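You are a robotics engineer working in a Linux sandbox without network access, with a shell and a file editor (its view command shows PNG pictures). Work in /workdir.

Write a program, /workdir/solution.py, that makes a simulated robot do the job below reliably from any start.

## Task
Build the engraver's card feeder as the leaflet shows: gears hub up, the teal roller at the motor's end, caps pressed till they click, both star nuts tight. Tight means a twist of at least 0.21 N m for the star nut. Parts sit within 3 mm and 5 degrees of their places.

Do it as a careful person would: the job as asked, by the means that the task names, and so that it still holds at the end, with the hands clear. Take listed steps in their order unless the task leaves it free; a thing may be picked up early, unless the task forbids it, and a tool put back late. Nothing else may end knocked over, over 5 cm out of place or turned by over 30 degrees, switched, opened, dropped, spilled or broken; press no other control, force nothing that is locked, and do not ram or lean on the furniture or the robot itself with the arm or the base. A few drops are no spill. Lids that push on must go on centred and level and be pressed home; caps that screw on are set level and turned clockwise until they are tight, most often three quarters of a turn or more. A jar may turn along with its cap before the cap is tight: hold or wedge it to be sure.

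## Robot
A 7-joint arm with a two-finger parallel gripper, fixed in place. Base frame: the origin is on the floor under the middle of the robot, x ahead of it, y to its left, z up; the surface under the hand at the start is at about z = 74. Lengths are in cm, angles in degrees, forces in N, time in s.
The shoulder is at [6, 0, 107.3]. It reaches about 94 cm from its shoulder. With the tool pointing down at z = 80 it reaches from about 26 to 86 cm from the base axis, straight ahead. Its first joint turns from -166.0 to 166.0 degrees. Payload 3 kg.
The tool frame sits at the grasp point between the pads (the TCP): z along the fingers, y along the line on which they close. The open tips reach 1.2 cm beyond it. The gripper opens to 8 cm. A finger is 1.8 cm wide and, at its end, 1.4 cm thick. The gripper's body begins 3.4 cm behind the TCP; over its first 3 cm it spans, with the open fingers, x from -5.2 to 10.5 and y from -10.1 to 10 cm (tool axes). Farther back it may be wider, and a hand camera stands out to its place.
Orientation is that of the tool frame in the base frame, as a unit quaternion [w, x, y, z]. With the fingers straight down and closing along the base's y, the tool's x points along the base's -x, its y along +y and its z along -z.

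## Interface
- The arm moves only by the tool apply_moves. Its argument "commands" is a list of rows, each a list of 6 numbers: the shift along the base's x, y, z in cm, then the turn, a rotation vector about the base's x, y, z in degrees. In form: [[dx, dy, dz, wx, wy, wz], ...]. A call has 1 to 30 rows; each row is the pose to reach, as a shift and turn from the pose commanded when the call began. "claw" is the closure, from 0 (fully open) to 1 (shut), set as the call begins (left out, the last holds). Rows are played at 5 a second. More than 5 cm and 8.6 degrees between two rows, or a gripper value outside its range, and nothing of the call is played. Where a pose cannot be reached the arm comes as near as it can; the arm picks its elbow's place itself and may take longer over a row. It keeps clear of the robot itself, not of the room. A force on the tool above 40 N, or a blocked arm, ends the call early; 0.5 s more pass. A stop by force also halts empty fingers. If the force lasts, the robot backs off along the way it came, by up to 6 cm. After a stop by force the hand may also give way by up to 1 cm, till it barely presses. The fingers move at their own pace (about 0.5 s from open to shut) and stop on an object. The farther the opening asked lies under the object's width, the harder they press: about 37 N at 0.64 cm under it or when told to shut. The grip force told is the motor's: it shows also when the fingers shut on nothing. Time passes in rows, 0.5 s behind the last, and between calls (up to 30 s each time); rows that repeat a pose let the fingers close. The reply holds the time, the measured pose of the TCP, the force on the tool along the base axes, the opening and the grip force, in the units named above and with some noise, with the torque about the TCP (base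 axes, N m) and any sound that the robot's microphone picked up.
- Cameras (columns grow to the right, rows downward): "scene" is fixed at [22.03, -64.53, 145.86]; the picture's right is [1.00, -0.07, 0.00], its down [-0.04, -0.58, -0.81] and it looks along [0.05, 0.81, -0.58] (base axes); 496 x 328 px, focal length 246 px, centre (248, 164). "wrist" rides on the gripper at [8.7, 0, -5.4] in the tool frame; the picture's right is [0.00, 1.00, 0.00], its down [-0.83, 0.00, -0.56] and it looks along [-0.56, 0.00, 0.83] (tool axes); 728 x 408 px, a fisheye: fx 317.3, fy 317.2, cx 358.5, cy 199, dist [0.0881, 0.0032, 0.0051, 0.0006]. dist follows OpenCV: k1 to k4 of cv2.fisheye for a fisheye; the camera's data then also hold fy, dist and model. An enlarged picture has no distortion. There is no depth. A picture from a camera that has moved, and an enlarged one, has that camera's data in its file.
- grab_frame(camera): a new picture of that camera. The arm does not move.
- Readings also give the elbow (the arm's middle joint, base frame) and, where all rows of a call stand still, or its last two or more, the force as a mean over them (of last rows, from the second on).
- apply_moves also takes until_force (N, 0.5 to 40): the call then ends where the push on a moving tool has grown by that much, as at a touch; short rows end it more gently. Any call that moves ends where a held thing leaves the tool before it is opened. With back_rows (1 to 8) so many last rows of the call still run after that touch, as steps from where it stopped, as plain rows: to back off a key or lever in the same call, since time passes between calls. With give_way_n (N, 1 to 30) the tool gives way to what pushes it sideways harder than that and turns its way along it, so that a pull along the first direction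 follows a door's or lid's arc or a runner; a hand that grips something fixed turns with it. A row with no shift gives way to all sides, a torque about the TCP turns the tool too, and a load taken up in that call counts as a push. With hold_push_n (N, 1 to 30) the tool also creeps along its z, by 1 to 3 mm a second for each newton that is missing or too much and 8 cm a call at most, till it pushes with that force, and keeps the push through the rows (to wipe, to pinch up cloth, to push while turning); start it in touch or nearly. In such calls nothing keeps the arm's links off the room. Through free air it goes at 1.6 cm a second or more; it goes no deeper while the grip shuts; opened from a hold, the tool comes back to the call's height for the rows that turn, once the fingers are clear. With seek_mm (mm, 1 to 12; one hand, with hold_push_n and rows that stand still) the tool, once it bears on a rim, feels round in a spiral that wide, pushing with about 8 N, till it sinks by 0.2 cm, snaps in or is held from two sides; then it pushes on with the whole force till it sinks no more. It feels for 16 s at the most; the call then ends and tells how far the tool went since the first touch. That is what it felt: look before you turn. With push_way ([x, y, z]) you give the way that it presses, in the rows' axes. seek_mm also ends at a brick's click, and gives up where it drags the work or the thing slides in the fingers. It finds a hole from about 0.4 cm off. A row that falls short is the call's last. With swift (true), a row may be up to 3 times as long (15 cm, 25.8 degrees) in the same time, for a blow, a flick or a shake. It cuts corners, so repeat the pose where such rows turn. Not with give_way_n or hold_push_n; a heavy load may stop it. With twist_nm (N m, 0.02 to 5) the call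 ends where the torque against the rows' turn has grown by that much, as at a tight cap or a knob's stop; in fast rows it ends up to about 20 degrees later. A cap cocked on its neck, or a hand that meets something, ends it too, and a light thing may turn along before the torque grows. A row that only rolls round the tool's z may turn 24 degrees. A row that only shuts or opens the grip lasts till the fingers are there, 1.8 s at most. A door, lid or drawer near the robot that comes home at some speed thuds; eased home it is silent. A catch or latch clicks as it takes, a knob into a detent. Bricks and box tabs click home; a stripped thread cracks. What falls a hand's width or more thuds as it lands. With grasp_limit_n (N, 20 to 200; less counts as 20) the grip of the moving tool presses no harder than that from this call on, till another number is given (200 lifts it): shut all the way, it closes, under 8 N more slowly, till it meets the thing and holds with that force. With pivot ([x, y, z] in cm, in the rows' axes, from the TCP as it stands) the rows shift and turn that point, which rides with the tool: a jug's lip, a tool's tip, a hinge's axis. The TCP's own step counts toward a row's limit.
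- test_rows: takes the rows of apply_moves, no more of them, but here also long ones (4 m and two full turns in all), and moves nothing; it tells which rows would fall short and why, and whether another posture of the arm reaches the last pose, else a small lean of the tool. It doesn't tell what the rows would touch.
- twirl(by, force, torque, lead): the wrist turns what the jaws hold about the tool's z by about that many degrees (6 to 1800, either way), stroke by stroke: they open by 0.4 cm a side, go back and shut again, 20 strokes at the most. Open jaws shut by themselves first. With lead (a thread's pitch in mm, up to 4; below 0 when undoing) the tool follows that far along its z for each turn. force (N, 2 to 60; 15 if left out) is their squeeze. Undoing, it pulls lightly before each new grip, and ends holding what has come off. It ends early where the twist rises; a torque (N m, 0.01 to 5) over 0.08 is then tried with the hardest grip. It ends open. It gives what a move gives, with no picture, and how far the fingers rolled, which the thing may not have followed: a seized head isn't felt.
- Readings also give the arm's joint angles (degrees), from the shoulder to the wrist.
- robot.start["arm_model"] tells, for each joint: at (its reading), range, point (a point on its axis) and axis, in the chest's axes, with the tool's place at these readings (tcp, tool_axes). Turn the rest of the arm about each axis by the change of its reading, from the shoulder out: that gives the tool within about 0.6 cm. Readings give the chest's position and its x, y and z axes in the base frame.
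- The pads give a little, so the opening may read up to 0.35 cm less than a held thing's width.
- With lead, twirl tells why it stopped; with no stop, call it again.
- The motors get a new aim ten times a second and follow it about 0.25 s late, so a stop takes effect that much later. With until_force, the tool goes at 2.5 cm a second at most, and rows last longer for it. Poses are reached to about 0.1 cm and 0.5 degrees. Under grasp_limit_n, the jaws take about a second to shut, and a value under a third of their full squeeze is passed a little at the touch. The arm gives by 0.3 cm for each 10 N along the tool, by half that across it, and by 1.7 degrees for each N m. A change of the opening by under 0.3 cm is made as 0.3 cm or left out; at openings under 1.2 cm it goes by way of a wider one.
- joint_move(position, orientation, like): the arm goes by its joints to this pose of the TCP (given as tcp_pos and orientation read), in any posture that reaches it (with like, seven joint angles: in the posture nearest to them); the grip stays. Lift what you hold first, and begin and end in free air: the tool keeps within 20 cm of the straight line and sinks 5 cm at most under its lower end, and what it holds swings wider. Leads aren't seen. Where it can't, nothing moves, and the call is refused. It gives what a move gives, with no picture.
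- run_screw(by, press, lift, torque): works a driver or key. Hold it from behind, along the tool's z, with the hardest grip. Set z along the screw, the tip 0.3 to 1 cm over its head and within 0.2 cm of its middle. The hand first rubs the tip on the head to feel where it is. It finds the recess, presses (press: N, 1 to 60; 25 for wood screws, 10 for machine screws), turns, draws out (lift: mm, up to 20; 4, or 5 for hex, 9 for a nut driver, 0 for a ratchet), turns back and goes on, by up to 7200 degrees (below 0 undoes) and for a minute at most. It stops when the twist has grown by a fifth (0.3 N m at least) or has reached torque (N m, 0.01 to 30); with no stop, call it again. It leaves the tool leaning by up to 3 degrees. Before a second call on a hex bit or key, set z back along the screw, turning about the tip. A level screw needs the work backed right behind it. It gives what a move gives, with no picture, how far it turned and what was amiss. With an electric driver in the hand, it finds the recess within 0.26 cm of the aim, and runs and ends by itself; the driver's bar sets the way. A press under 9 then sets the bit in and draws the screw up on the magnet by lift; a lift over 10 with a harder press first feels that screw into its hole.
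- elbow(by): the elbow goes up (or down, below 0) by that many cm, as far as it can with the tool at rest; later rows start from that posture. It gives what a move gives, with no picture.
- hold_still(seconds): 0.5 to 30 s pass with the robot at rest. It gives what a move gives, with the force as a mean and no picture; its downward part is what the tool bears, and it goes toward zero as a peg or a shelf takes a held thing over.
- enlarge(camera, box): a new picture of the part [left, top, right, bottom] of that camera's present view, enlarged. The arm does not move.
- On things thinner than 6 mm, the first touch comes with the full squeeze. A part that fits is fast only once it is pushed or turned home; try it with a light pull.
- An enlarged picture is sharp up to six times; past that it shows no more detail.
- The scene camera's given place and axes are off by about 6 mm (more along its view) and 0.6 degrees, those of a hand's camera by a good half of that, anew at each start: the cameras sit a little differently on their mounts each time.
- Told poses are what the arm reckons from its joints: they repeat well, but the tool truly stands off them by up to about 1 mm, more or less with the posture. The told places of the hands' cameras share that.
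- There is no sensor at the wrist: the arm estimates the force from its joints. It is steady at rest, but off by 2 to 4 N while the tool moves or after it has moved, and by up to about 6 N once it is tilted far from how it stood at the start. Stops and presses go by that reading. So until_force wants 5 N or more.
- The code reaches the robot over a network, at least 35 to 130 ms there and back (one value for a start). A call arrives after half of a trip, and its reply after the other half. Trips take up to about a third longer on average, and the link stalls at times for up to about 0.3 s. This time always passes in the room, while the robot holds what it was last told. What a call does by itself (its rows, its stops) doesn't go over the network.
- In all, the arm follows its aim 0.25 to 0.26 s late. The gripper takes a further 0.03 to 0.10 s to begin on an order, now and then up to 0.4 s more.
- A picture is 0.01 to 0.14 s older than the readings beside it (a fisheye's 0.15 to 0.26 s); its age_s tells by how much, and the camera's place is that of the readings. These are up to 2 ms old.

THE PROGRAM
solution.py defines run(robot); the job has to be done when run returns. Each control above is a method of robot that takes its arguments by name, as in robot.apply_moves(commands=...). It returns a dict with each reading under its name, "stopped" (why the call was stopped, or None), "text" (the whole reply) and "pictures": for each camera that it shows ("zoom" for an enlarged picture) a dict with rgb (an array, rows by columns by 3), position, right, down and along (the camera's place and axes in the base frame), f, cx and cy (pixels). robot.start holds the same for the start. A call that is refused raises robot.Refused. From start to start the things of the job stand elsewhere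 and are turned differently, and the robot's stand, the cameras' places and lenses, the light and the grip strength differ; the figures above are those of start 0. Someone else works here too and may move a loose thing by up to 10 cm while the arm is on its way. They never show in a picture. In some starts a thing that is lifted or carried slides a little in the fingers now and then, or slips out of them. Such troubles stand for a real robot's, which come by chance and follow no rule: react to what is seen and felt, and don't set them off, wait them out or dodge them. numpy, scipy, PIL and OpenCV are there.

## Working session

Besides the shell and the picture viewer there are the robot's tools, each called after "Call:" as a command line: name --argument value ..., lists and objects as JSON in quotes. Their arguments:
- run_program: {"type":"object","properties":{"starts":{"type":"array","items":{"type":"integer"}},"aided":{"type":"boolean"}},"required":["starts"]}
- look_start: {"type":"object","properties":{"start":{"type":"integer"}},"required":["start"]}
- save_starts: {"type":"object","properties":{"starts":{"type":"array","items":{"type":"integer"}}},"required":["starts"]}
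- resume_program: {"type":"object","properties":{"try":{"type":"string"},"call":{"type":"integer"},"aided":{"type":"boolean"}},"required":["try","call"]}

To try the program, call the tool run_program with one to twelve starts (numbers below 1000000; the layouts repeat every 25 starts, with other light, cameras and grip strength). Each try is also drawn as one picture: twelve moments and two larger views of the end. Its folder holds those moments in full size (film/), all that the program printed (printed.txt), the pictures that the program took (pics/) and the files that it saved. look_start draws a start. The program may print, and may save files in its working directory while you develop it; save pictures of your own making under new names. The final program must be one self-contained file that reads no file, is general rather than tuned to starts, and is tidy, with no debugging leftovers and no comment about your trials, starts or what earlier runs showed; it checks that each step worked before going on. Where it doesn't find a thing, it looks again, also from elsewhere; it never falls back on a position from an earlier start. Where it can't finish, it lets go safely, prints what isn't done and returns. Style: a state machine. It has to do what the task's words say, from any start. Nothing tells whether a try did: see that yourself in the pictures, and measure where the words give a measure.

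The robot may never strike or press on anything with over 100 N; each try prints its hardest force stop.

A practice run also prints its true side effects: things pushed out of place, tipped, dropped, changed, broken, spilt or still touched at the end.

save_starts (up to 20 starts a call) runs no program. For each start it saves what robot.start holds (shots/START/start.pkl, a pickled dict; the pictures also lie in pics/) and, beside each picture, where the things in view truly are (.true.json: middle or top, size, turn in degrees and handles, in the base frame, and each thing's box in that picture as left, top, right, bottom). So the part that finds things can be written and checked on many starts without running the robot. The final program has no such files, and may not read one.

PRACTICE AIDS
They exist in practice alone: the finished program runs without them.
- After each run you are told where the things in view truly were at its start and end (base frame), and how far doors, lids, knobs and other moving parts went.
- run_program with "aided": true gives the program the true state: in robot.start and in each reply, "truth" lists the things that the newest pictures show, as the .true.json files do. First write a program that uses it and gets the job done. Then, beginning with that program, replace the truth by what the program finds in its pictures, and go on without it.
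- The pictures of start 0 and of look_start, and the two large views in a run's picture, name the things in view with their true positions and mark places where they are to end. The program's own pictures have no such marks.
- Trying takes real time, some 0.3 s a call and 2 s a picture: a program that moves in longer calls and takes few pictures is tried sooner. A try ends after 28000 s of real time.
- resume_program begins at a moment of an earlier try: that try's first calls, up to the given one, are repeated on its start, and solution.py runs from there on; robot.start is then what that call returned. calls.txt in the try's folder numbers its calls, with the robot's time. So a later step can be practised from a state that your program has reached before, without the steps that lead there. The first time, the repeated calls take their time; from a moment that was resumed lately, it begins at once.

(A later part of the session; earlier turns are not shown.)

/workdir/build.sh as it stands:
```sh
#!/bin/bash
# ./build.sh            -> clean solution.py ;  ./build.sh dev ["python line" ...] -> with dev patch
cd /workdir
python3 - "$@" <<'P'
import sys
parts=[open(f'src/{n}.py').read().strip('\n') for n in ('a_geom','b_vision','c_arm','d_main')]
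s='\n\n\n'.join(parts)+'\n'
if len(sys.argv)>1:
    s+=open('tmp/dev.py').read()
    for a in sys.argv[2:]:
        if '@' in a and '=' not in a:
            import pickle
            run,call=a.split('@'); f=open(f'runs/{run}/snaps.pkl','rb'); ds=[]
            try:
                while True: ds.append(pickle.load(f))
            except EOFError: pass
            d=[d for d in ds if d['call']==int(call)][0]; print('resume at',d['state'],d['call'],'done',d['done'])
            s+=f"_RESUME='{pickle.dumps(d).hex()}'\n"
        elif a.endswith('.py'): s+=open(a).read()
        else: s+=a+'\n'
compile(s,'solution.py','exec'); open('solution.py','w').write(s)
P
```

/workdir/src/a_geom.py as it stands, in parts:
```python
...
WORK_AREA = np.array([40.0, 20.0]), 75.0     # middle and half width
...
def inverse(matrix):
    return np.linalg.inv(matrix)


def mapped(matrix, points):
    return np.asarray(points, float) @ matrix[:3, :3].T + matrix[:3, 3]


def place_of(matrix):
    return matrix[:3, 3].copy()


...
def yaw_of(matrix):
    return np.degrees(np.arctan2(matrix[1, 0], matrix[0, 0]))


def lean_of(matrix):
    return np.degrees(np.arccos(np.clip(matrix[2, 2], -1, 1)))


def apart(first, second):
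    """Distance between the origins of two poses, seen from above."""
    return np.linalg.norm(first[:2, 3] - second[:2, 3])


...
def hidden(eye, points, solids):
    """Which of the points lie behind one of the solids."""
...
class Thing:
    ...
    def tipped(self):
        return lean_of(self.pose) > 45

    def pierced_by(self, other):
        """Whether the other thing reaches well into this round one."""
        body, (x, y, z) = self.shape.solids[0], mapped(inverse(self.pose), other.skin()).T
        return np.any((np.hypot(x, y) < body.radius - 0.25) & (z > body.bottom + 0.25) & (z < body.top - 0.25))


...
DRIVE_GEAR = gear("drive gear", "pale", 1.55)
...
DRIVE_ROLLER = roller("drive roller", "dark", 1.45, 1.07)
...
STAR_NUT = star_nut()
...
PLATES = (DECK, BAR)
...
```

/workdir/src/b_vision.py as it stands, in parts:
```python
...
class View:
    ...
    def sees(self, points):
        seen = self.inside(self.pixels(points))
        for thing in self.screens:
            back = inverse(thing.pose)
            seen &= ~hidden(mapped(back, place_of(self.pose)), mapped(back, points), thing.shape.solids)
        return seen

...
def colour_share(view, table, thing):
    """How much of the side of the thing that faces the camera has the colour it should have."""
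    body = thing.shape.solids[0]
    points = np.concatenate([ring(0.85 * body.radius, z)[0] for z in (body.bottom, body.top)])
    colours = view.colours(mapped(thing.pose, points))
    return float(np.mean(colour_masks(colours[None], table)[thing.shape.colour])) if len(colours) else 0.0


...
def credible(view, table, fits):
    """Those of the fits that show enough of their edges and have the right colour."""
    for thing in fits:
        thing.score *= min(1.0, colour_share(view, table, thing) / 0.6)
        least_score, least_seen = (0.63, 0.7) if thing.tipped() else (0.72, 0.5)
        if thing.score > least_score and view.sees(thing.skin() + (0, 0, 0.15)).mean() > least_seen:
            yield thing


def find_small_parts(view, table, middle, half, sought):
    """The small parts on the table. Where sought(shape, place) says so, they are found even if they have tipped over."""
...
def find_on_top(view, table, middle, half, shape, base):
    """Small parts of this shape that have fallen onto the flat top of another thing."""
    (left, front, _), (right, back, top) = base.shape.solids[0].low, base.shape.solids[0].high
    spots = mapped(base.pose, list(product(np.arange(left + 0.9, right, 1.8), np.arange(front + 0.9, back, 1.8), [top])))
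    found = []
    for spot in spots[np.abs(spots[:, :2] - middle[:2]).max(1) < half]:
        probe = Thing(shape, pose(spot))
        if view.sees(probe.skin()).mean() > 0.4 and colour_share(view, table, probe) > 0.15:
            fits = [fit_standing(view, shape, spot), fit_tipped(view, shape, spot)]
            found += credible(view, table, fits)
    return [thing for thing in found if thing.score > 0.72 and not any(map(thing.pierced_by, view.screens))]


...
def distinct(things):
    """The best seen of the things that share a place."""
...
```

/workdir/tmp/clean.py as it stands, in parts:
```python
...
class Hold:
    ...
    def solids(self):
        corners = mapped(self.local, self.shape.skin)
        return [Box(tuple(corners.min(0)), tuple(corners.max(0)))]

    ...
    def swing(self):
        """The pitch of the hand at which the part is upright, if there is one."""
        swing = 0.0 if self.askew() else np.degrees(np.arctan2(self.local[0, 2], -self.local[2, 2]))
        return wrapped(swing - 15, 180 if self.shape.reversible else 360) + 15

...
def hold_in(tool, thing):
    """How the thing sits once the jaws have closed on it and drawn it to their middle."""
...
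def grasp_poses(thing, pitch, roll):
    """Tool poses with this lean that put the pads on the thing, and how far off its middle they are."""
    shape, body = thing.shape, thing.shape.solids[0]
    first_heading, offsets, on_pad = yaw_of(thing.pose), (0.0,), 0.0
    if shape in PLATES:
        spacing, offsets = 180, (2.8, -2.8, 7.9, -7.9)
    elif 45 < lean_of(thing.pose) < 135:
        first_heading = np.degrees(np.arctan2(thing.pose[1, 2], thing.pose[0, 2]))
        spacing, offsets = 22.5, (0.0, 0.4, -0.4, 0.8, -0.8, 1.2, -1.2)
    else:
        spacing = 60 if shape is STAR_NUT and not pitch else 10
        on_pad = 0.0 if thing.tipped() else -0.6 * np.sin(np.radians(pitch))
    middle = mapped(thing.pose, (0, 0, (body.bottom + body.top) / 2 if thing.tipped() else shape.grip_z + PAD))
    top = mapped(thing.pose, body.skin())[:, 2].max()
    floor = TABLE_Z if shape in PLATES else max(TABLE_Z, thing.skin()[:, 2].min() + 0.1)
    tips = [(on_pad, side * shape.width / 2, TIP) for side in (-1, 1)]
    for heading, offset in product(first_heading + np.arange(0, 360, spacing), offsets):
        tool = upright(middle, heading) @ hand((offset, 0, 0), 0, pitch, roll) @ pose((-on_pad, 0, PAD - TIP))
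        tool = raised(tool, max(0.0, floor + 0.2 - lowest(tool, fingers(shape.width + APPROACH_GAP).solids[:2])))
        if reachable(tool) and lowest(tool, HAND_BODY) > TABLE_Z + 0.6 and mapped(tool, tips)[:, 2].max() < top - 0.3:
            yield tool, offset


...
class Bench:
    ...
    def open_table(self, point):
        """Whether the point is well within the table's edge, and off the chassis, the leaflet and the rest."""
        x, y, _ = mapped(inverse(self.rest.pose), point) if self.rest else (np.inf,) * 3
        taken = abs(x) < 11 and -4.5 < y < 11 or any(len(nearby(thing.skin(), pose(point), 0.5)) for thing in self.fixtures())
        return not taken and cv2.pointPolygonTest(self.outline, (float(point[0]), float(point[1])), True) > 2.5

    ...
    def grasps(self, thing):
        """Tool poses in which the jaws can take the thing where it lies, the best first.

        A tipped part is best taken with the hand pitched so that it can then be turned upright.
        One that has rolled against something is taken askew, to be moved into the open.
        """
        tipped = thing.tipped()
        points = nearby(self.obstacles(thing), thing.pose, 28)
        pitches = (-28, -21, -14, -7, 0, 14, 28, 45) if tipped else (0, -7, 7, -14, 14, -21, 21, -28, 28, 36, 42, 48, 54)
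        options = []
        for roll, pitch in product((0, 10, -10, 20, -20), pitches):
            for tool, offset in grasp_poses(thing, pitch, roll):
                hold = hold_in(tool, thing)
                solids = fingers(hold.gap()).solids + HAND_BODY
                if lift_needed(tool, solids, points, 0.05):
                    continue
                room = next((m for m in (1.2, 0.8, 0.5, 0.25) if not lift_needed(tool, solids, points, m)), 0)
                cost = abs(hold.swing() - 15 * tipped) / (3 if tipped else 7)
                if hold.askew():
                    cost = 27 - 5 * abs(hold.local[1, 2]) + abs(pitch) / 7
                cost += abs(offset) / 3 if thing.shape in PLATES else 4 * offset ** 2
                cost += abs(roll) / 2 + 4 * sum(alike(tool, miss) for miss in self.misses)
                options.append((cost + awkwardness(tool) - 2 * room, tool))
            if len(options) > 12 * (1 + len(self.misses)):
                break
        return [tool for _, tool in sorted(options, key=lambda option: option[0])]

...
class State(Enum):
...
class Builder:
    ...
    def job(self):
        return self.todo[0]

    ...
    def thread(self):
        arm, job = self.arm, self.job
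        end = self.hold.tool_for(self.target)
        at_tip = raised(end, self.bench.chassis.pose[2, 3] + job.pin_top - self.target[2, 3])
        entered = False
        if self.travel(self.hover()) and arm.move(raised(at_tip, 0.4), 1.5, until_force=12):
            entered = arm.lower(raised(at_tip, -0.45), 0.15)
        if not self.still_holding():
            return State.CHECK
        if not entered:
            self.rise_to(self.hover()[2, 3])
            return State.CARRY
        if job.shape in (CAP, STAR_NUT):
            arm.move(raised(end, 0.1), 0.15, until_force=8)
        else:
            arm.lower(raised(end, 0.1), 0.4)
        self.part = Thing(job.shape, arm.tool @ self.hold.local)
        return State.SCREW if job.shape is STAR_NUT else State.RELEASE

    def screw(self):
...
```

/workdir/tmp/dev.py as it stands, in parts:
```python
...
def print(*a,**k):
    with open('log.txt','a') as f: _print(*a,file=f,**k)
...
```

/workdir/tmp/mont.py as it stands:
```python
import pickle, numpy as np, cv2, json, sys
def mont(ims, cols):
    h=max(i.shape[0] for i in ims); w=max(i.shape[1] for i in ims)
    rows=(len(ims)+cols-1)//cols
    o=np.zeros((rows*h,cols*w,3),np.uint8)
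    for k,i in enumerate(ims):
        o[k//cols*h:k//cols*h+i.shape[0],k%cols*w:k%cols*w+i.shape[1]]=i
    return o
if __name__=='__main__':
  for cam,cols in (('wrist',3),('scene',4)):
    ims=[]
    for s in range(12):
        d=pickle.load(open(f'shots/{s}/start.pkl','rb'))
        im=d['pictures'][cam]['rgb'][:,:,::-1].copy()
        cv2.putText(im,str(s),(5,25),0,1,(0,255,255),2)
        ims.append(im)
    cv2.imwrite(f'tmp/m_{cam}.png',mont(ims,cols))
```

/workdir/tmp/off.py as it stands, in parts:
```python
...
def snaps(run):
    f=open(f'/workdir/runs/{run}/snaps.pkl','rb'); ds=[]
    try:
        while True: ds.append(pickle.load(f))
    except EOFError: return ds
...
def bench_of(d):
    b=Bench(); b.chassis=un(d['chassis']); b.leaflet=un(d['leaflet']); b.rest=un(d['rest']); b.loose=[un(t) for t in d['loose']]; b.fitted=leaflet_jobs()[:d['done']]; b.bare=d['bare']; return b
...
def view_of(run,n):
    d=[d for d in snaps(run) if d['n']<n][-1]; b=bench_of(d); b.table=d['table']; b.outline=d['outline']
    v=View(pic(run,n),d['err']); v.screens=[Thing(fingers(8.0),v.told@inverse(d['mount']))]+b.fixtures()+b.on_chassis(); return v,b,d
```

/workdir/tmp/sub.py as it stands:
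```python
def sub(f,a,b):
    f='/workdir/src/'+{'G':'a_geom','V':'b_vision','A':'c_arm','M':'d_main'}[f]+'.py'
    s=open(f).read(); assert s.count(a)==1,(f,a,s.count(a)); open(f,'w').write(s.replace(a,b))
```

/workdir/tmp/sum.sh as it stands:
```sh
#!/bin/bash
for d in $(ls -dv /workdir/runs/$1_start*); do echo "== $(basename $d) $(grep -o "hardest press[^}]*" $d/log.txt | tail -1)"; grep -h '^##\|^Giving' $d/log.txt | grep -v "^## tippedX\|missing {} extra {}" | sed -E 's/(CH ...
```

View /workdir/tmp/a.png

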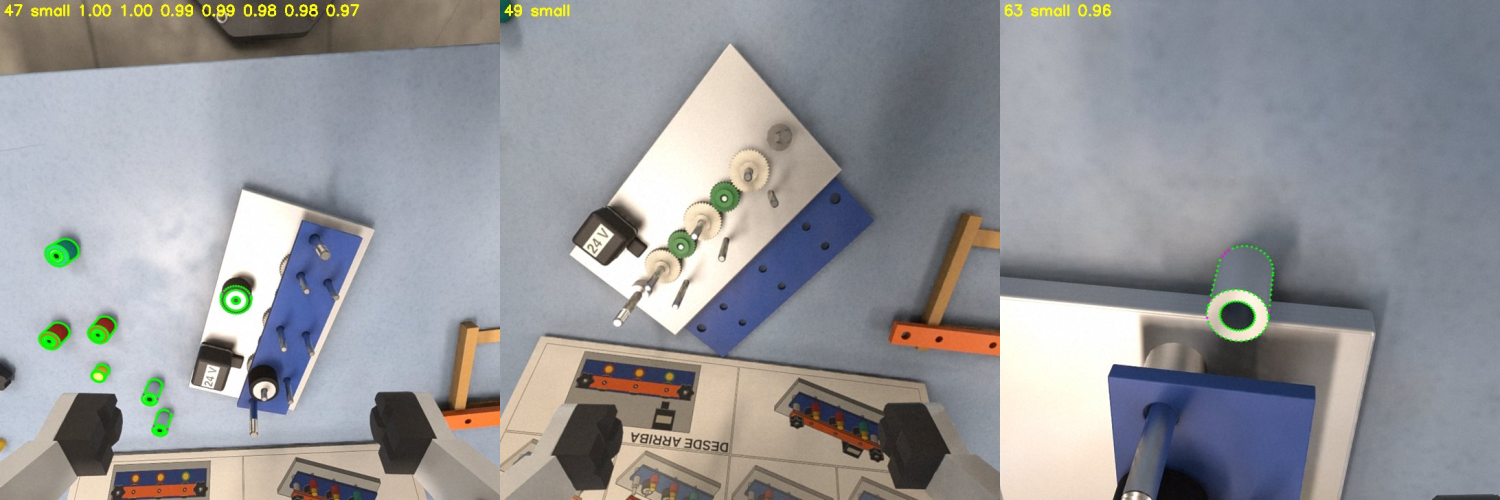

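```bash
cd /workdir && cp -r src tmp/src_v5 && cd tmp && python3 - <<'P'
from sub import sub
sub('G','''    def pierced_by(self, other):
        """Whether the other thing reaches well into this round one."""
        body, (x, y, z) = self.shape.solids[0], mapped(inverse(self.pose), other.skin()).T
        return np.any((np.hypot(x, y) < body.radius - 0.25) & (z > body.bottom + 0.25) & (z < body.top - 0.25))
''','''    def overlaps(self, other):
        """Whether this thing reaches well into the other."""
        middle, skin = (mapped(inverse(other.pose), points) for points in (self.middle(), self.skin()))
        return hidden(middle, middle + 0.7 * (skin - middle), other.shape.solids).any()
''')
sub('V','''    """Those of the fits that show enough of their edges and have the right colour."""
    for thing in fits:
        thing.score *= min(1.0, colour_share(view, table, thing) / 0.6)
        least_score, least_seen = (0.63, 0.7) if thing.tipped() else (0.72, 0.5)
        if thing.score > least_score and view.sees(thing.skin() + (0, 0, 0.15)).mean() > least_seen:
            yield thing
''','''    """Those of the fits that show enough of their edges, have the right colour and have room where they are."""
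    for thing in fits:
        thing.score *= min(1.0, colour_share(view, table, thing) / 0.6)
        least_score, least_seen = (0.63, 0.7) if thing.tipped() else (0.72, 0.5)
        well_seen = thing.score > least_score and view.sees(thing.skin() + (0, 0, 0.15)).mean() > least_seen
        if well_seen and not any(map(thing.overlaps, view.screens)):
            yield thing
''')
sub('V','''    return [thing for thing in found if thing.score > 0.72 and not any(map(thing.pierced_by, view.screens))]''','''    return [thing for thing in found if thing.score > 0.72]''')
sub('A','''    first_heading, offsets, on_pad = yaw_of(thing.pose), (0.0,), 0.0
''','''    first_heading, offsets, on_pad = yaw_of(thing.pose), (0.0, 0.45, -0.45), 0.0
''')
sub('A','''abs(offset) / 3 if thing.shape in PLATES else 4 * offset ** 2''','''abs(offset) / 3 if thing.shape in PLATES else (4 if tipped else 12) * offset ** 2''')
sub('A','''            if len(options) > 12 * (1 + len(self.misses)):''','''            if len(options) > (12 if tipped or thing.shape in PLATES else 36) * (1 + len(self.misses)):''')
sub('M','''        return State.SCREW if job.shape is STAR_NUT else State.RELEASE
''','''        return State.SCREW if job.shape is STAR_NUT and abs(self.hold.local[0, 3]) < 0.15 else State.RELEASE
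''')
P
cat > t18.py <<'P'
from off import *
for d in snaps('032_start40'):
    if d['state']=='GRASP' and d['call']==282:
        b=bench_of(d); t=min(b.loose,key=lambda t:apart(t.pose,d['part'][1])); t0=time.time(); g=b.grasps(t)
        print(np.round(mapped(inverse(b.chassis.pose),place_of(t.pose)),2),len(g),[(round(hold_in(x,t).swing()),np.round(place_of(hold_in(x,t).local),2)) for x in g[:3]],time.time()-t0)
for run,n,sh in (('032_start18',21,DRIVE_GEAR),('032_start18',30,DRIVE_GEAR),('032_start18',43,DRIVE_GEAR),('032_start1',47,DRIVE_ROLLER)):
    v,b,d=view_of(run,n)
    f=find_small_parts(v,b.table,place_of(b.chassis.pose),15,lambda s,a:s is sh and b.open_table(a)); print([(t.shape.name,np.round(mapped(inverse(b.chassis.pose),t.middle()),1).tolist()) for t in f if t.shape is sh])
    t0=time.time(); f=distinct(find_on_top(v,b.table,*WORK_AREA,sh,b.chassis)); b.loose=[t for t in b.loose if not t.overlaps(b.chassis)]; print(n,sh.name,[(round(t.score,2),round(lean_of(t.pose)),np.round(mapped(inverse(b.chassis.pose),t.middle()),1).tolist(),len(b.grasps(t))) for t in f],round(time.time()-t0))
P
python3 t18.py; grep -h "held star" ../runs/0{27,29,30}_start*/log.txt | grep -o "local \[[^ ]* *[^ ]*" | awk '{print $2 $3}' | cut -c1-9 | tr '\n' ' '
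```

```text
[11.78 -2.38 -0.08] 37 [(7, array([0.2 , 0.  , 2.24])), (14, array([-0.06,  0.  ,  2.27])), (0, array([-0.45,  0.21,  2.18]))] 14.627929925918579
[]
21 drive gear [(1.0, 0, [-5.9, -6.1, 1.8], 48)] 52
[]
30 drive gear [(1.0, 0, [-5.9, -6.0, 1.8], 44)] 55
[]
43 drive gear [(1.0, 0, [-5.9, -6.0, 1.8], 47)] 52
[]
47 drive roller [(0.98, 0, [1.6, 4.2, 2.3], 39)] 7
[0.0130.0 [-0.0560. [-0.022-0 [0.0210.0 [1.000e-0 [0.032 [-0.018-0 [0.006 [0.011 [1.500e-0 [-0.0340. [0.026 [-1.000e- [-0.0160. [-0.0050. [-0.0060. [-0.028-0 [0.0390.0 [-0.0110. [-0.0330. [0.04 [-0.0020. [-0.043-0 [0.0120.0 [0.033 [-0.006-0 
```

```bash
cd /workdir && rm -rf runs/029_start*/pics runs/030_start{17,21,23}/pics && df -h . | tail -1 && ./build.sh dev
```

```text
/dev/vda        252G  5.1G   77G   7% /
```

Call:
run_program --starts '[118,101,115,116,120,124,100,105,108,112,119,122]'

```text
start 118: the program ran to its end; ended at 1078 s after 519 calls; force stops 0; side effects: none; picture: runs/033_start118/film.png
truly, at the start (base frame, cm): feeder chassis middle [30.9, 48.7, 78.1], turned -116.0 degrees; feeder deck middle [9.9, 68.6, 75.7], turned -32.0 degrees; bearing bar middle [14.1, 75.2, 75.8], turned -32.0 degrees; drive gear middle [25.5, 62.3, 74.6], turned -132.0 degrees; drive roller middle [23.6, 33.7, 75.1], turned -15.0 degrees; cleaning roller middle [60.7, 40.2, 75.1], turned -15.0 degrees; drive gear middle [11.1, 57.8, 74.6], turned 12.0 degrees; drive roller middle [46.3, 27.2, 75.1], turned 67.0 degrees; pinch roller middle [50.8, 31.8, 75.1], turned -88.0 degrees; drive gear middle [4.6, 53.4, 74.6], turned 47.0 degrees; drive roller middle [63.1, 22.6, 75.1], turned 153.0 degrees; pinch roller middle [44.9, 38.3, 75.1], turned 37.0 degrees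; idler gear middle [15.3, 51.4, 74.6], turned 149.0 degrees; spacer sleeve middle [29.2, 31.3, 75.2], turned -108.0 degrees; idler gear middle [4.3, 59.8, 74.6], turned -144.0 degrees; spacer sleeve middle [37.5, 61.7, 75.2], turned 58.0 degrees
truly, at the end (base frame, cm): feeder chassis middle [30.9, 48.7, 78.1], turned -116.0 degrees; feeder deck middle [29.1, 49.5, 77.2], turned -116.0 degrees; bearing bar middle [30.2, 49.0, 80.3], turned -116.0 degrees; drive roller middle [32.7, 54.0, 78.6], turned -1.0 degrees; cleaning roller middle [30.4, 55.1, 78.6], turned 14.0 degrees; drive roller middle [30.3, 49.0, 78.6], turned 111.0 degrees; pinch roller middle [25.5, 45.1, 78.6], turned -13.0 degrees; drive roller middle [27.8, 44.0, 78.6], turned -154.0 degrees; pinch roller middle [28.0, 50.1, 78.6], turned 96.0 degrees; spacer sleeve middle [26.3, 40.9, 78.7], turned -112.0 degrees; shaft cap middle [30.4, 55.2, 80.5], turned -26.0 degrees; shaft cap middle [27.9, 50.1, 80.5], turned -64.0 degrees; shaft cap middle [25.4, 45.1, 80.5], turned -62.0 degrees; star nut middle [34.2, 57.1, 81.5], turned -40.0 degrees; star nut middle [26.3, 40.9, 81.5], turned -39.0 degrees; leaflet middle [48.8, 70.5, 87.3], turned -31.0 degrees

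start 101: the program ran to its end; ended at 327 s after 259 calls; force stops 0; side effects: none; picture: runs/033_start101/film.png
truly, at the start (base frame, cm): feeder chassis middle [47.6, 40.1, 78.1], turned -155.0 degrees; feeder deck middle [33.0, 63.7, 75.7], turned -41.0 degrees; bearing bar middle [38.1, 69.5, 75.8], turned -41.0 degrees; drive gear middle [23.8, 40.7, 74.6], turned -58.0 degrees; drive roller middle [45.5, 18.3, 75.1], turned -111.0 degrees; cleaning roller middle [55.5, 21.1, 75.1], turned -62.0 degrees; drive gear middle [32.0, 47.1, 74.6], turned -17.0 degrees; drive roller middle [50.9, 23.2, 75.1], turned -42.0 degrees; pinch roller middle [64.1, 24.9, 75.1], turned 87.0 degrees; drive gear middle [24.2, 59.2, 74.6], turned -43.0 degrees; drive roller middle [71.1, 16.7, 75.1], turned -117.0 degrees; pinch roller middle [60.2, 28.1, 75.1], turned 136.0 degrees; idler gear middle [20.8, 45.3, 74.6], turned -90.0 degrees; spacer sleeve middle [63.4, 36.6, 75.2], turned -118.0 degrees; spacer sleeve middle [66.4, 40.0, 75.2], turned 27.0 degrees; shaft cap middle [65.5, 30.9, 74.7], turned 161.0 degrees
truly, at the end (base frame, cm): feeder chassis middle [47.5, 40.0, 78.1], turned -155.0 degrees; feeder deck middle [33.0, 63.7, 75.7], turned -41.0 degrees; bearing bar middle [38.1, 69.5, 75.8], turned -41.0 degrees; drive gear middle [47.2, 40.7, 76.0], turned -82.0 degrees; drive roller middle [45.5, 18.3, 75.1], turned -111.0 degrees; cleaning roller middle [55.5, 21.1, 75.1], turned -62.0 degrees; drive gear middle [52.3, 43.1, 76.0], turned 34.0 degrees; drive roller middle [50.9, 23.2, 75.1], turned -42.0 degrees; pinch roller middle [64.1, 24.9, 75.1], turned 87.0 degrees; drive gear middle [42.2, 38.2, 76.0], turned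 -78.0 degrees; drive roller middle [71.1, 16.7, 75.1], turned -117.0 degrees; pinch roller middle [60.2, 28.1, 75.1], turned 136.0 degrees; idler gear middle [20.8, 45.3, 74.6], turned -90.0 degrees; spacer sleeve middle [63.4, 36.6, 75.2], turned -118.0 degrees; idler gear middle [9.6, 54.6, 74.6], turned 42.0 degrees; spacer sleeve middle [66.4, 40.0, 75.2], turned 27.0 degrees

start 115: the program ran to its end; ended at 1091 s after 548 calls; force stops 0; side effects: none; picture: runs/033_start115/film.png
truly, at the start (base frame, cm): feeder chassis middle [50.4, 38.5, 78.1], turned -150.0 degrees; feeder deck middle [36.4, 64.5, 75.7], turned -51.0 degrees; bearing bar middle [42.5, 69.4, 75.8], turned -51.0 degrees; drive gear middle [37.1, 47.8, 74.6], turned -132.0 degrees; drive roller middle [43.8, 13.3, 75.1], turned 132.0 degrees; cleaning roller middle [55.1, 25.3, 75.1], turned -86.0 degrees; drive gear middle [24.3, 51.2, 74.6], turned -176.0 degrees; drive roller middle [50.5, 6.8, 75.1], turned 166.0 degrees; pinch roller middle [63.1, 0.3, 75.1], turned -129.0 degrees; drive gear middle [21.9, 44.7, 74.6], turned -73.0 degrees; drive roller middle [70.7, -1.2, 75.1], turned -145.0 degrees; pinch roller middle [45.4, 22.1, 75.1], turned -98.0 degrees; idler gear middle [29.6, 47.8, 74.6], turned 15.0 degrees; spacer sleeve middle [29.2, 33.8, 75.2], turned 37.0 degrees; idler gear middle [26.8, 63.8, 74.6], turned 37.0 degrees; spacer sleeve middle [61.7, 21.7, 75.2], turned -38.0 degrees
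truly, at the end (base frame, cm): feeder chassis middle [50.4, 38.4, 78.1], turned -150.0 degrees; feeder deck middle [49.4, 40.1, 77.2], turned -150.0 degrees; bearing bar middle [50.1, 39.0, 80.3], turned -151.0 degrees; drive roller middle [54.9, 41.8, 78.6], turned 152.0 degrees; cleaning roller middle [53.6, 44.1, 78.6], turned -21.0 degrees; drive roller middle [50.1, 39.0, 78.6], turned -164.0 degrees; pinch roller middle [43.9, 38.5, 78.6], turned -54.0 degrees; drive roller middle [45.2, 36.2, 78.6], turned -105.0 degrees; pinch roller middle [48.8, 41.3, 78.6], turned -53.0 degrees; spacer sleeve middle [42.3, 34.6, 78.7], turned -11.0 degrees; shaft cap middle [53.6, 44.1, 80.5], turned 65.0 degrees; shaft cap middle [48.8, 41.3, 80.5], turned -33.0 degrees; shaft cap middle [43.9, 38.5, 80.5], turned 162.0 degrees; star nut middle [57.9, 43.5, 81.5], turned -124.0 degrees; star nut middle [42.2, 34.6, 81.5], turned -58.0 degrees; leaflet middle [71.9, 50.1, 87.3], turned -56.0 degrees

start 116: the program ran to its end; ended at 1067 s after 518 calls; force stops 0; side effects: none; picture: runs/033_start116/film.png
truly, at the start (base frame, cm): feeder chassis middle [47.5, 40.8, 78.1], turned -106.0 degrees; feeder deck middle [39.2, 67.6, 75.7], turned -58.0 degrees; bearing bar middle [45.8, 71.8, 75.8], turned -58.0 degrees; drive gear middle [39.6, 54.3, 74.6], turned -47.0 degrees; drive roller middle [46.4, 18.7, 75.1], turned -43.0 degrees; cleaning roller middle [65.8, 29.8, 75.1], turned -9.0 degrees; drive gear middle [34.9, 58.6, 74.6], turned -49.0 degrees; drive roller middle [48.9, 14.7, 75.1], turned -55.0 degrees; pinch roller middle [73.8, 18.0, 75.1], turned -173.0 degrees; drive gear middle [22.9, 56.5, 74.6], turned -127.0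 degrees; drive roller middle [55.9, 6.8, 75.1], turned 109.0 degrees; pinch roller middle [57.3, 25.0, 75.1], turned -101.0 degrees; idler gear middle [29.9, 50.2, 74.6], turned -98.0 degrees; spacer sleeve middle [59.1, 14.0, 75.2], turned 30.0 degrees; spacer sleeve middle [55.2, 57.2, 75.2], turned -105.0 degrees; shaft cap middle [68.5, 33.3, 74.7], turned -28.0 degrees
truly, at the end (base frame, cm): feeder chassis middle [47.5, 40.7, 78.1], turned -107.0 degrees; feeder deck middle [45.6, 41.2, 77.2], turned -107.0 degrees; bearing bar middle [46.8, 40.9, 80.3], turned -107.0 degrees; drive roller middle [48.5, 46.2, 78.6], turned -110.0 degrees; cleaning roller middle [46.0, 47.0, 78.6], turned 89.0 degrees; drive roller middle [46.9, 40.9, 78.6], turned 8.0 degrees; pinch roller middle [42.8, 36.3, 78.6], turned -66.0 degrees; drive roller middle [45.3, 35.5, 78.6], turned -179.0 degrees; pinch roller middle [44.4, 41.7, 78.6], turned -3.0 degrees; spacer sleeve middle [44.2, 32.3, 78.7], turned 57.0 degrees; spacer sleeve middle [49.4, 49.5, 78.7], turned -48.0 degrees; shaft cap middle [46.0, 47.0, 80.5], turned 20.0 degrees; shaft cap middle [44.4, 41.7, 80.5], turned 1.0 degrees; shaft cap middle [42.7, 36.3, 80.5], turned -171.0 degrees; star nut middle [49.4, 49.5, 81.5], turned -113.0 degrees; star nut middle [44.2, 32.3, 81.5], turned 174.0 degrees

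start 120: the program ran to its end; ended at 1076 s after 538 calls; force stops 0; side effects: none; picture: runs/033_start120/film.png
truly, at the start (base frame, cm): feeder chassis middle [42.0, 52.6, 78.1], turned 70.0 degrees; feeder deck middle [25.4, 72.0, 75.7], turned -39.0 degrees; bearing bar middle [30.3, 78.1, 75.8], turned -39.0 degrees; drive gear middle [30.0, 59.0, 74.6], turned -5.0 degrees; drive roller middle [44.3, 27.7, 75.1], turned -58.0 degrees; cleaning roller middle [57.1, 35.9, 75.1], turned -150.0 degrees; drive gear middle [16.4, 58.5, 74.6], turned 41.0 degrees; drive roller middle [56.6, 25.6, 75.1], turned 86.0 degrees; pinch roller middle [66.1, 21.7, 75.1], turned -117.0 degrees; drive gear middle [20.2, 64.2, 74.6], turned -21.0 degrees; drive roller middle [58.7, 19.5, 75.1], turned -35.0 degrees; pinch roller middle [55.2, 40.8, 75.1], turned -165.0 degrees; idler gear middle [23.3, 47.5, 74.6], turned 23.0 degrees; spacer sleeve middle [51.6, 32.4, 75.2], turned -117.0 degrees; idler gear middle [25.3, 54.3, 74.6], turned 93.0 degrees; spacer sleeve middle [84.4, 20.1, 75.2], turned -92.0 degrees
truly, at the end (base frame, cm): feeder chassis middle [41.9, 52.5, 78.1], turned 70.0 degrees; feeder deck middle [43.8, 51.9, 77.2], turned 70.0 degrees; bearing bar middle [42.5, 52.3, 80.3], turned -110.0 degrees; drive gear middle [40.6, 47.0, 76.0], turned -96.0 degrees; drive roller middle [40.6, 47.1, 78.6], turned -119.0 degrees; cleaning roller middle [43.0, 46.1, 78.6], turned -65.0 degrees; drive roller middle [42.6, 52.3, 78.6], turned 136.0 degrees; pinch roller middle [46.9, 56.7, 78.6], turned -21.0 degrees; drive gear middle [42.6, 52.3, 76.0], turned -21.0 degrees; drive roller middle [44.5, 57.6, 78.6], turned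 18.0 degrees; pinch roller middle [45.0, 51.4, 78.6], turned -90.0 degrees; spacer sleeve middle [45.7, 60.7, 78.7], turned -21.0 degrees; shaft cap middle [43.1, 46.1, 80.5], turned 33.0 degrees; shaft cap middle [45.0, 51.4, 80.5], turned -60.0 degrees; shaft cap middle [47.0, 56.6, 80.5], turned 10.0 degrees; star nut middle [39.5, 43.9, 81.5], turned 137.0 degrees

start 124: the program ran to its end; ended at 1087 s after 533 calls; force stops 0; side effects: none; picture: runs/033_start124/film.png
truly, at the start (base frame, cm): feeder chassis middle [52.8, 43.1, 78.1], turned -177.0 degrees; feeder deck middle [35.1, 67.4, 75.7], turned -51.0 degrees; bearing bar middle [41.1, 72.3, 75.8], turned -51.0 degrees; drive gear middle [37.2, 34.9, 74.6], turned -74.0 degrees; drive roller middle [41.6, 24.5, 75.1], turned 21.0 degrees; cleaning roller middle [52.7, 23.0, 75.1], turned -32.0 degrees; drive gear middle [28.9, 50.3, 74.6], turned -69.0 degrees; drive roller middle [62.8, 12.8, 75.1], turned 130.0 degrees; pinch roller middle [66.4, 23.3, 75.1], turned 102.0 degrees; drive gear middle [22.6, 56.2, 74.6], turned -43.0 degrees; drive roller middle [61.3, 1.8, 75.1], turned -165.0 degrees; pinch roller middle [62.3, 20.9, 75.1], turned 105.0 degrees; idler gear middle [34.4, 51.9, 74.6], turned -102.0 degrees; spacer sleeve middle [53.7, 17.2, 75.2], turned -176.0 degrees; idler gear middle [19.4, 68.1, 74.6], turned -133.0 degrees; spacer sleeve middle [84.0, 22.3, 75.2], turned -133.0 degrees
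truly, at the end (base frame, cm): feeder chassis middle [52.7, 43.0, 78.1], turned -177.0 degrees; feeder deck middle [52.7, 44.9, 77.2], turned -177.0 degrees; bearing bar middle [52.7, 43.7, 80.3], turned 3.0 degrees; drive gear middle [58.3, 44.0, 76.0], turned -31.0 degrees; drive roller middle [58.3, 44.0, 78.6], turned 85.0 degrees; cleaning roller middle [58.1, 46.5, 78.6], turned -9.0 degrees; drive gear middle [52.7, 43.7, 76.0], turned -70.0 degrees; drive roller middle [52.7, 43.7, 78.6], turned 145.0 degrees; pinch roller middle [52.6, 46.3, 78.6], turned 131.0 degrees; drive gear middle [47.1, 43.4, 76.0], turned -100.0 degrees; drive roller middle [47.1, 43.4, 78.6], turned -152.0 degrees; pinch roller middle [47.0, 46.0, 78.6], turned 139.0 degrees; spacer sleeve middle [43.7, 43.2, 78.7], turned -136.0 degrees; shaft cap middle [58.1, 46.6, 80.5], turned -115.0 degrees; shaft cap middle [52.5, 46.3, 80.5], turned -148.0 degrees; shaft cap middle [46.9, 46.0, 80.5], turned -23.0 degrees

start 100: the program ran to its end; ended at 1155 s after 584 calls; force stops 2, the hardest at 52 N; side effects: none; picture: runs/033_start100/film.png
truly, at the start (base frame, cm): feeder chassis middle [42.4, 33.8, 78.1], turned -138.0 degrees; feeder deck middle [31.3, 64.5, 75.7], turned -65.0 degrees; bearing bar middle [38.3, 67.7, 75.8], turned -65.0 degrees; drive gear middle [44.6, 52.1, 74.6], turned -22.0 degrees; drive roller middle [52.3, 18.3, 75.1], turned -48.0 degrees; cleaning roller middle [60.2, 31.0, 75.1], turned 82.0 degrees; drive gear middle [22.3, 43.0, 74.6], turned -126.0 degrees; drive roller middle [53.1, 11.5, 75.1], turned -105.0 degrees; pinch roller middle [67.6, 5.8, 75.1], turned -162.0 degrees; drive gear middle [26.6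, 52.4, 74.6], turned -73.0 degrees; drive roller middle [58.8, 5.7, 75.1], turned -170.0 degrees; pinch roller middle [51.3, 26.0, 75.1], turned -92.0 degrees; idler gear middle [34.5, 49.5, 74.6], turned -56.0 degrees; spacer sleeve middle [63.6, 8.3, 75.2], turned -153.0 degrees; idler gear middle [13.0, 59.2, 74.6], turned -153.0 degrees; spacer sleeve middle [65.0, 25.9, 75.2], turned 89.0 degrees
truly, at the end (base frame, cm): feeder chassis middle [42.1, 33.8, 78.1], turned -136.0 degrees; feeder deck middle [40.8, 35.2, 77.2], turned -136.0 degrees; bearing bar middle [41.6, 34.2, 80.3], turned -137.0 degrees; drive roller middle [45.7, 38.1, 78.6], turned -19.0 degrees; cleaning roller middle [43.9, 40.0, 78.6], turned 140.0 degrees; drive roller middle [41.7, 34.3, 78.6], turned -108.0 degrees; pinch roller middle [35.8, 32.3, 78.6], turned -84.0 degrees; drive roller middle [37.6, 30.4, 78.6], turned -127.0 degrees; pinch roller middle [39.9, 36.2, 78.6], turned -44.0 degrees; spacer sleeve middle [35.1, 28.1, 78.7], turned -78.0 degrees; shaft cap middle [43.9, 40.0, 80.5], turned 93.0 degrees; shaft cap middle [39.8, 36.2, 80.5], turned -3.0 degrees; shaft cap middle [35.8, 32.3, 80.5], turned 11.0 degrees; star nut middle [48.2, 40.5, 81.5], turned 1.0 degrees; star nut middle [35.1, 28.1, 81.5], turned -62.0 degrees; deck rest middle [33.8, 65.6, 74.7], turned -65.0 degrees

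start 105: the program ran to its end; ended at 1117 s after 534 calls; force stops 0; side effects: none; picture: runs/033_start105/film.png
truly, at the start (base frame, cm): feeder chassis middle [46.9, 34.0, 78.1], turned -144.0 degrees; feeder deck middle [32.3, 64.6, 75.7], turned -42.0 degrees; bearing bar middle [37.5, 70.4, 75.8], turned -42.0 degrees; drive gear middle [33.1, 44.7, 74.6], turned 1.0 degrees; drive roller middle [62.2, 21.2, 75.1], turned -156.0 degrees; cleaning roller middle [65.3, 34.1, 75.1], turned 129.0 degrees; drive gear middle [29.6, 37.5, 74.6], turned 142.0 degrees; drive roller middle [61.1, 5.9, 75.1], turned 86.0 degrees; pinch roller middle [69.6, 8.1, 75.1], turned -73.0 degrees; drive gear middle [28.4, 57.3, 74.6], turned -42.0 degrees; drive roller middle [78.1, 11.7, 75.1], turned -35.0 degrees; pinch roller middle [57.7, 26.8, 75.1], turned -116.0 degrees; idler gear middle [23.6, 59.2, 74.6], turned -81.0 degrees; spacer sleeve middle [77.8, 28.5, 75.2], turned -133.0 degrees; idler gear middle [19.3, 62.6, 74.6], turned 144.0 degrees; spacer sleeve middle [60.2, 31.0, 75.2], turned 28.0 degrees
truly, at the end (base frame, cm): feeder chassis middle [46.8, 34.0, 78.1], turned -144.0 degrees; feeder deck middle [45.7, 35.6, 77.2], turned -144.0 degrees; bearing bar middle [46.4, 34.5, 80.3], turned -144.0 degrees; drive roller middle [51.0, 37.8, 78.6], turned -130.0 degrees; cleaning roller middle [49.5, 39.9, 78.6], turned 175.0 degrees; drive roller middle [46.4, 34.5, 78.6], turned 122.0 degrees; pinch roller middle [40.4, 33.3, 78.6], turned 3.0 degrees; drive roller middle [41.9, 31.2, 78.6], turned 1.0 degrees; pinch roller middle [44.9, 36.6, 78.6], turned -65.0 degrees; spacer sleeve middle [39.1, 29.2, 78.7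], turned 175.0 degrees; shaft cap middle [49.4, 39.9, 80.5], turned -47.0 degrees; shaft cap middle [44.9, 36.6, 80.5], turned -136.0 degrees; shaft cap middle [40.3, 33.4, 80.5], turned -91.0 degrees; star nut middle [53.7, 39.8, 81.5], turned -62.0 degrees; star nut middle [39.1, 29.3, 81.5], turned 117.0 degrees; deck rest middle [34.2, 66.7, 74.7], turned -42.0 degrees

start 108: the program ran to its end; ended at 1148 s after 557 calls; force stops 3, the hardest at 42 N; side effects: none; picture: runs/033_start108/film.png
truly, at the start (base frame, cm): feeder chassis middle [46.7, 53.3, 78.1], turned -132.0 degrees; feeder deck middle [28.2, 73.8, 75.7], turned -41.0 degrees; bearing bar middle [33.4, 79.6, 75.8], turned -41.0 degrees; drive gear middle [43.7, 67.2, 74.6], turned -98.0 degrees; drive roller middle [45.8, 31.1, 75.1], turned 120.0 degrees; cleaning roller middle [62.9, 31.8, 75.1], turned 130.0 degrees; drive gear middle [27.1, 46.4, 74.6], turned 122.0 degrees; drive roller middle [65.7, 25.6, 75.1], turned -48.0 degrees; pinch roller middle [73.2, 36.7, 75.1], turned -31.0 degrees; drive gear middle [22.5, 56.5, 74.6], turned -144.0 degrees; drive roller middle [60.4, 27.6, 75.1], turned -134.0 degrees; pinch roller middle [54.3, 45.8, 75.1], turned 157.0 degrees; idler gear middle [29.6, 60.5, 74.6], turned 72.0 degrees; spacer sleeve middle [32.2, 42.3, 75.2], turned -48.0 degrees; idler gear middle [13.0, 56.0, 74.6], turned -86.0 degrees; spacer sleeve middle [57.3, 49.5, 75.2], turned 42.0 degrees
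truly, at the end (base frame, cm): feeder chassis middle [46.7, 53.3, 78.1], turned -132.0 degrees; feeder deck middle [45.2, 54.6, 77.2], turned -132.0 degrees; bearing bar middle [46.1, 53.8, 80.3], turned -132.0 degrees; drive roller middle [49.9, 58.0, 78.6], turned 137.0 degrees; cleaning roller middle [48.0, 59.7, 78.6], turned -167.0 degrees; drive gear middle [46.2, 53.8, 76.0], turned 110.0 degrees; drive roller middle [42.4, 49.6, 78.6], turned -10.0 degrees; pinch roller middle [40.5, 51.4, 78.6], turned 28.0 degrees; drive gear middle [42.5, 49.6, 76.0], turned -156.0 degrees; drive roller middle [46.2, 53.8, 78.6], turned -146.0 degrees; pinch roller middle [44.2, 55.6, 78.6], turned -170.0 degrees; spacer sleeve middle [40.1, 47.1, 78.7], turned -66.0 degrees; idler gear middle [44.3, 51.7, 76.0], turned -143.0 degrees; shaft cap middle [48.0, 59.7, 80.5], turned 159.0 degrees; shaft cap middle [44.2, 55.5, 80.5], turned -23.0 degrees; shaft cap middle [40.5, 51.4, 80.5], turned 169.0 degrees

start 112: the program ran to its end; ended at 1075 s after 537 calls; force stops 0; side effects: none; picture: runs/033_start112/film.png
truly, at the start (base frame, cm): feeder chassis middle [64.1, -14.5, 78.1], turned 61.0 degrees; feeder deck middle [71.4, 9.9, 75.7], turned -107.0 degrees; bearing bar middle [78.8, 7.5, 75.8], turned -107.0 degrees; drive gear middle [47.2, -0.8, 74.6], turned -37.0 degrees; drive roller middle [47.1, -22.5, 75.1], turned -58.0 degrees; cleaning roller middle [53.4, -38.0, 75.1], turned -96.0 degrees; drive gear middle [60.7, 9.6, 74.6], turned -129.0 degrees; drive roller middle [43.4, -39.2, 75.1], turned -101.0 degrees; pinch roller middle [50.0, -56.1, 75.1], turned -135.0 degrees; drive gear middle [64.3, 23.8, 74.6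], turned -98.0 degrees; drive roller middle [41.1, -48.4, 75.1], turned -16.0 degrees; pinch roller middle [56.6, -31.1, 75.1], turned -25.0 degrees; idler gear middle [56.0, 0.9, 74.6], turned 163.0 degrees; spacer sleeve middle [37.8, -28.9, 75.2], turned 5.0 degrees; idler gear middle [55.3, 9.2, 74.6], turned 177.0 degrees; spacer sleeve middle [62.3, -37.3, 75.2], turned -103.0 degrees
truly, at the end (base frame, cm): feeder chassis middle [64.0, -14.4, 78.1], turned 61.0 degrees; feeder deck middle [65.7, -15.4, 77.2], turned 61.0 degrees; bearing bar middle [64.7, -14.7, 80.3], turned -119.0 degrees; drive gear middle [61.9, -19.6, 76.0], turned -67.0 degrees; drive roller middle [61.9, -19.6, 78.6], turned -57.0 degrees; cleaning roller middle [64.1, -20.9, 78.6], turned -120.0 degrees; drive gear middle [64.6, -14.8, 76.0], turned -169.0 degrees; drive roller middle [64.6, -14.7, 78.6], turned -91.0 degrees; pinch roller middle [69.6, -11.2, 78.6], turned -154.0 degrees; drive gear middle [67.4, -9.9, 76.0], turned -147.0 degrees; drive roller middle [67.4, -9.9, 78.6], turned 5.0 degrees; pinch roller middle [66.9, -16.0, 78.6], turned -60.0 degrees; spacer sleeve middle [69.1, -6.9, 78.7], turned 48.0 degrees; spacer sleeve middle [60.3, -22.6, 78.7], turned -78.0 degrees; shaft cap middle [64.2, -20.9, 80.5], turned -58.0 degrees; shaft cap middle [66.9, -16.0, 80.5], turned -124.0 degrees

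start 119: the program ran to its end; ended at 889 s after 599 calls; force stops 0; side effects: cf base on the floor; cf deck on the floor; cf gear0 on the floor; cf drive0 on the floor; cf gear1 on the floor; cf drive1 on the floor; picture: runs/033_start119/film.png
truly, at the start (base frame, cm): feeder chassis middle [26.1, 48.6, 78.1], turned -178.0 degrees; feeder deck middle [11.1, 76.2, 75.7], turned -35.0 degrees; bearing bar middle [15.6, 82.5, 75.8], turned -35.0 degrees; drive gear middle [12.2, 59.8, 74.6], turned -30.0 degrees; drive roller middle [51.3, 45.8, 75.1], turned -32.0 degrees; cleaning roller middle [48.1, 40.3, 75.1], turned -25.0 degrees; drive gear middle [0.8, 65.2, 74.6], turned 116.0 degrees; drive roller middle [40.1, 31.0, 75.1], turned -66.0 degrees; pinch roller middle [41.8, 40.7, 75.1], turned -78.0 degrees; drive gear middle [-6.7, 69.7, 74.6], turned 36.0 degrees; drive roller middle [48.5, 25.5, 75.1], turned 2.0 degrees; pinch roller middle [38.5, 59.6, 75.1], turned 145.0 degrees; idler gear middle [7.3, 50.5, 74.6], turned -55.0 degrees; idler gear middle [11.3, 66.1, 74.6], turned 30.0 degrees; spacer sleeve middle [58.5, 20.6, 75.2], turned 88.0 degrees; shaft cap middle [47.1, 49.8, 74.7], turned 61.0 degrees
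truly, at the end (base frame, cm): feeder chassis middle [-18.5, 35.1, 4.1], turned 28.0 degrees; feeder deck middle [-17.6, 33.3, 3.1], turned 28.0 degrees; bearing bar middle [37.0, 35.1, 74.4], turned -171.0 degrees; drive roller middle [5.7, 24.7, 1.1], turned -43.0 degrees; cleaning roller middle [-21.9, 29.6, 4.5], turned -23.0 degrees; pinch roller middle [-12.0, 34.8, 4.5], turned 118.0 degrees; pinch roller middle [-17.0, 32.2, 4.5], turned -118.0 degrees; spacer sleeve middle [-26.2, 30.3, 5.0], turned -32.0 degrees; spacer sleeve middle [-9.8, 29.4, 1.2], turned 28.0 degrees; shaft cap middle [-21.9, 29.6, 6.5], turned -111.0 degrees; shaft cap middle [-12.0, 34.8, 6.5], turned 4.0 degrees; shaft cap middle [-17.0, 32.2, 6.5], turned -43.0 degrees; star nut middle [58.2, 46.5, 74.8], turned 97.0 degrees; star nut middle [64.9, 38.8, 74.8], turned -146.0 degrees

start 122: the program ran to its end; ended at 933 s after 595 calls; force stops 0; side effects: none; picture: runs/033_start122/film.png
truly, at the start (base frame, cm): feeder chassis middle [35.9, 53.6, 78.1], turned -76.0 degrees; feeder deck middle [26.2, 79.4, 75.7], turned -55.0 degrees; bearing bar middle [32.6, 83.9, 75.8], turned -55.0 degrees; drive gear middle [20.7, 62.7, 74.6], turned -57.0 degrees; drive roller middle [39.4, 34.6, 75.1], turned 82.0 degrees; cleaning roller middle [46.4, 41.0, 75.1], turned -1.0 degrees; drive gear middle [18.3, 69.7, 74.6], turned -45.0 degrees; drive roller middle [49.3, 30.2, 75.1], turned -50.0 degrees; pinch roller middle [53.1, 11.1, 75.1], turned 79.0 degrees; drive gear middle [12.7, 73.9, 74.6], turned -81.0 degrees; drive roller middle [58.6, 30.3, 75.1], turned 67.0 degrees; pinch roller middle [54.1, 52.4, 75.1], turned 33.0 degrees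; idler gear middle [20.7, 49.1, 74.6], turned 145.0 degrees; spacer sleeve middle [46.1, 16.5, 75.2], turned 84.0 degrees; idler gear middle [11.9, 60.1, 74.6], turned 130.0 degrees; spacer sleeve middle [41.6, 27.8, 75.2], turned -77.0 degrees
truly, at the end (base frame, cm): feeder chassis middle [35.9, 53.6, 78.1], turned -76.0 degrees; feeder deck middle [34.0, 53.1, 77.2], turned -76.0 degrees; bearing bar middle [32.6, 83.9, 75.8], turned -55.0 degrees; drive roller middle [33.8, 58.9, 78.6], turned 47.0 degrees; drive roller middle [35.2, 53.5, 78.6], turned -61.0 degrees; pinch roller middle [34.1, 47.4, 78.5], turned 26.0 degrees; drive roller middle [36.6, 48.0, 78.6], turned 51.0 degrees; star nut middle [74.5, 35.6, 74.8], turned 58.0 degrees; star nut middle [78.3, 25.7, 74.8], turned -171.0 degrees
```

```bash
cd /workdir; tmp/sum.sh 033
```

```text
== 033_start100 
8 drive roller c217: take SEARCH@193 fit
10 spacer sleeve c270: take SEARCH@244 fit
11 spacer sleeve c306: take SET_DOWN@277 fit
20 star nut c583: take ALI THR SCR CHE TIG CHE TIG CHE TIG CHE TIG CHE
END done 20 calls 584 real 4105 grip 30.7 CHO
== 033_start101 
ing up: the step 'check' keeps failing.
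END done 2 calls 259 real 751 grip 30.4 fit PRE CHE PRE CHE PRE CHE PRE CHE PRE CHE PRE CHE PRE CHE PRE CHE PRE CHE PRE CHE PRE CHE PRE CHE PRE CHE PRE CHE PRE CHE PRE CHE PRE CHE PRE CHE PRE CHE PRE CHE
== 033_start105 
20 star nut c533: take SET_DOWN@480 take ALI THR SCR CHE TIG CHE TIG CHE
END done 20 calls 534 real 4024 grip 42.8 CHO
== 033_start108 
7 drive roller c195: fit PRE CHE
18 bearing bar c456: take SET_DOWN@428 fit
19 star nut c510: take ALI THR SCR CHE TIG CHE TIG CHE TIG CHE
END done 20 calls 557 real 4220 grip 36.9 CHO
== 033_start112 
8 drive roller c219: CHO LOC GRA LOC SEARCH@195 fit
END done 20 calls 537 real 3983 grip 42.7 CHO
== 033_start115 
4 idler gear c135: CHO LOC GRA LOC SEARCH@111 fit
20 star nut c547: take SET_DOWN@494 take ALI THR SCR CHE TIG CHE TIG CHE
END done 20 calls 548 real 4039 grip 31.7 CHO
== 033_start116 
END done 20 calls 518 real 3953 grip 29.8 CHO
== 033_start118 
END done 20 calls 519 real 3967 grip 30.8 CHO
== 033_start119 
17 cap c419: take ALI CAR ALI THR REL CHE PRE CHE
ing up: the step 'carry' keeps failing.
END done 17 calls 599 real 2339 grip 34.6 take SET_DOWN@426 take ALI CAR ALI SET_DOWN@449 take ALI CAR ALI SET_DOWN@472 take ALI CAR ALI CAR ALI CAR ALI CAR ALI CAR ALI CAR ALI CAR ALI CAR ALI CAR ALI CAR ALI CAR ALI CAR ALI CAR ALI CAR ALI CAR
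== 033_start120 
20 star nut c537: take SET_DOWN@483 take ALI THR SCR CHE TIG CHE TIG CHE
END done 20 calls 538 real 3978 grip 24.9 CHO
== 033_start122 
ing up: no cap is to be found where the hand can take it.
END done 16 calls 595 real 2221 grip 44.6 take SEARCH@391 CHO LOC GRA LOC LOC CHO SEARCH... CHO SEARCH@595
== 033_start124 
8 drive roller c211: take SEARCH@187 fit
20 star nut c532: take ALI CAR ALI THR SCR CHE TIG CHE TIG CHE
END done 20 calls 533 real 4024 grip 27.9 CHO
```

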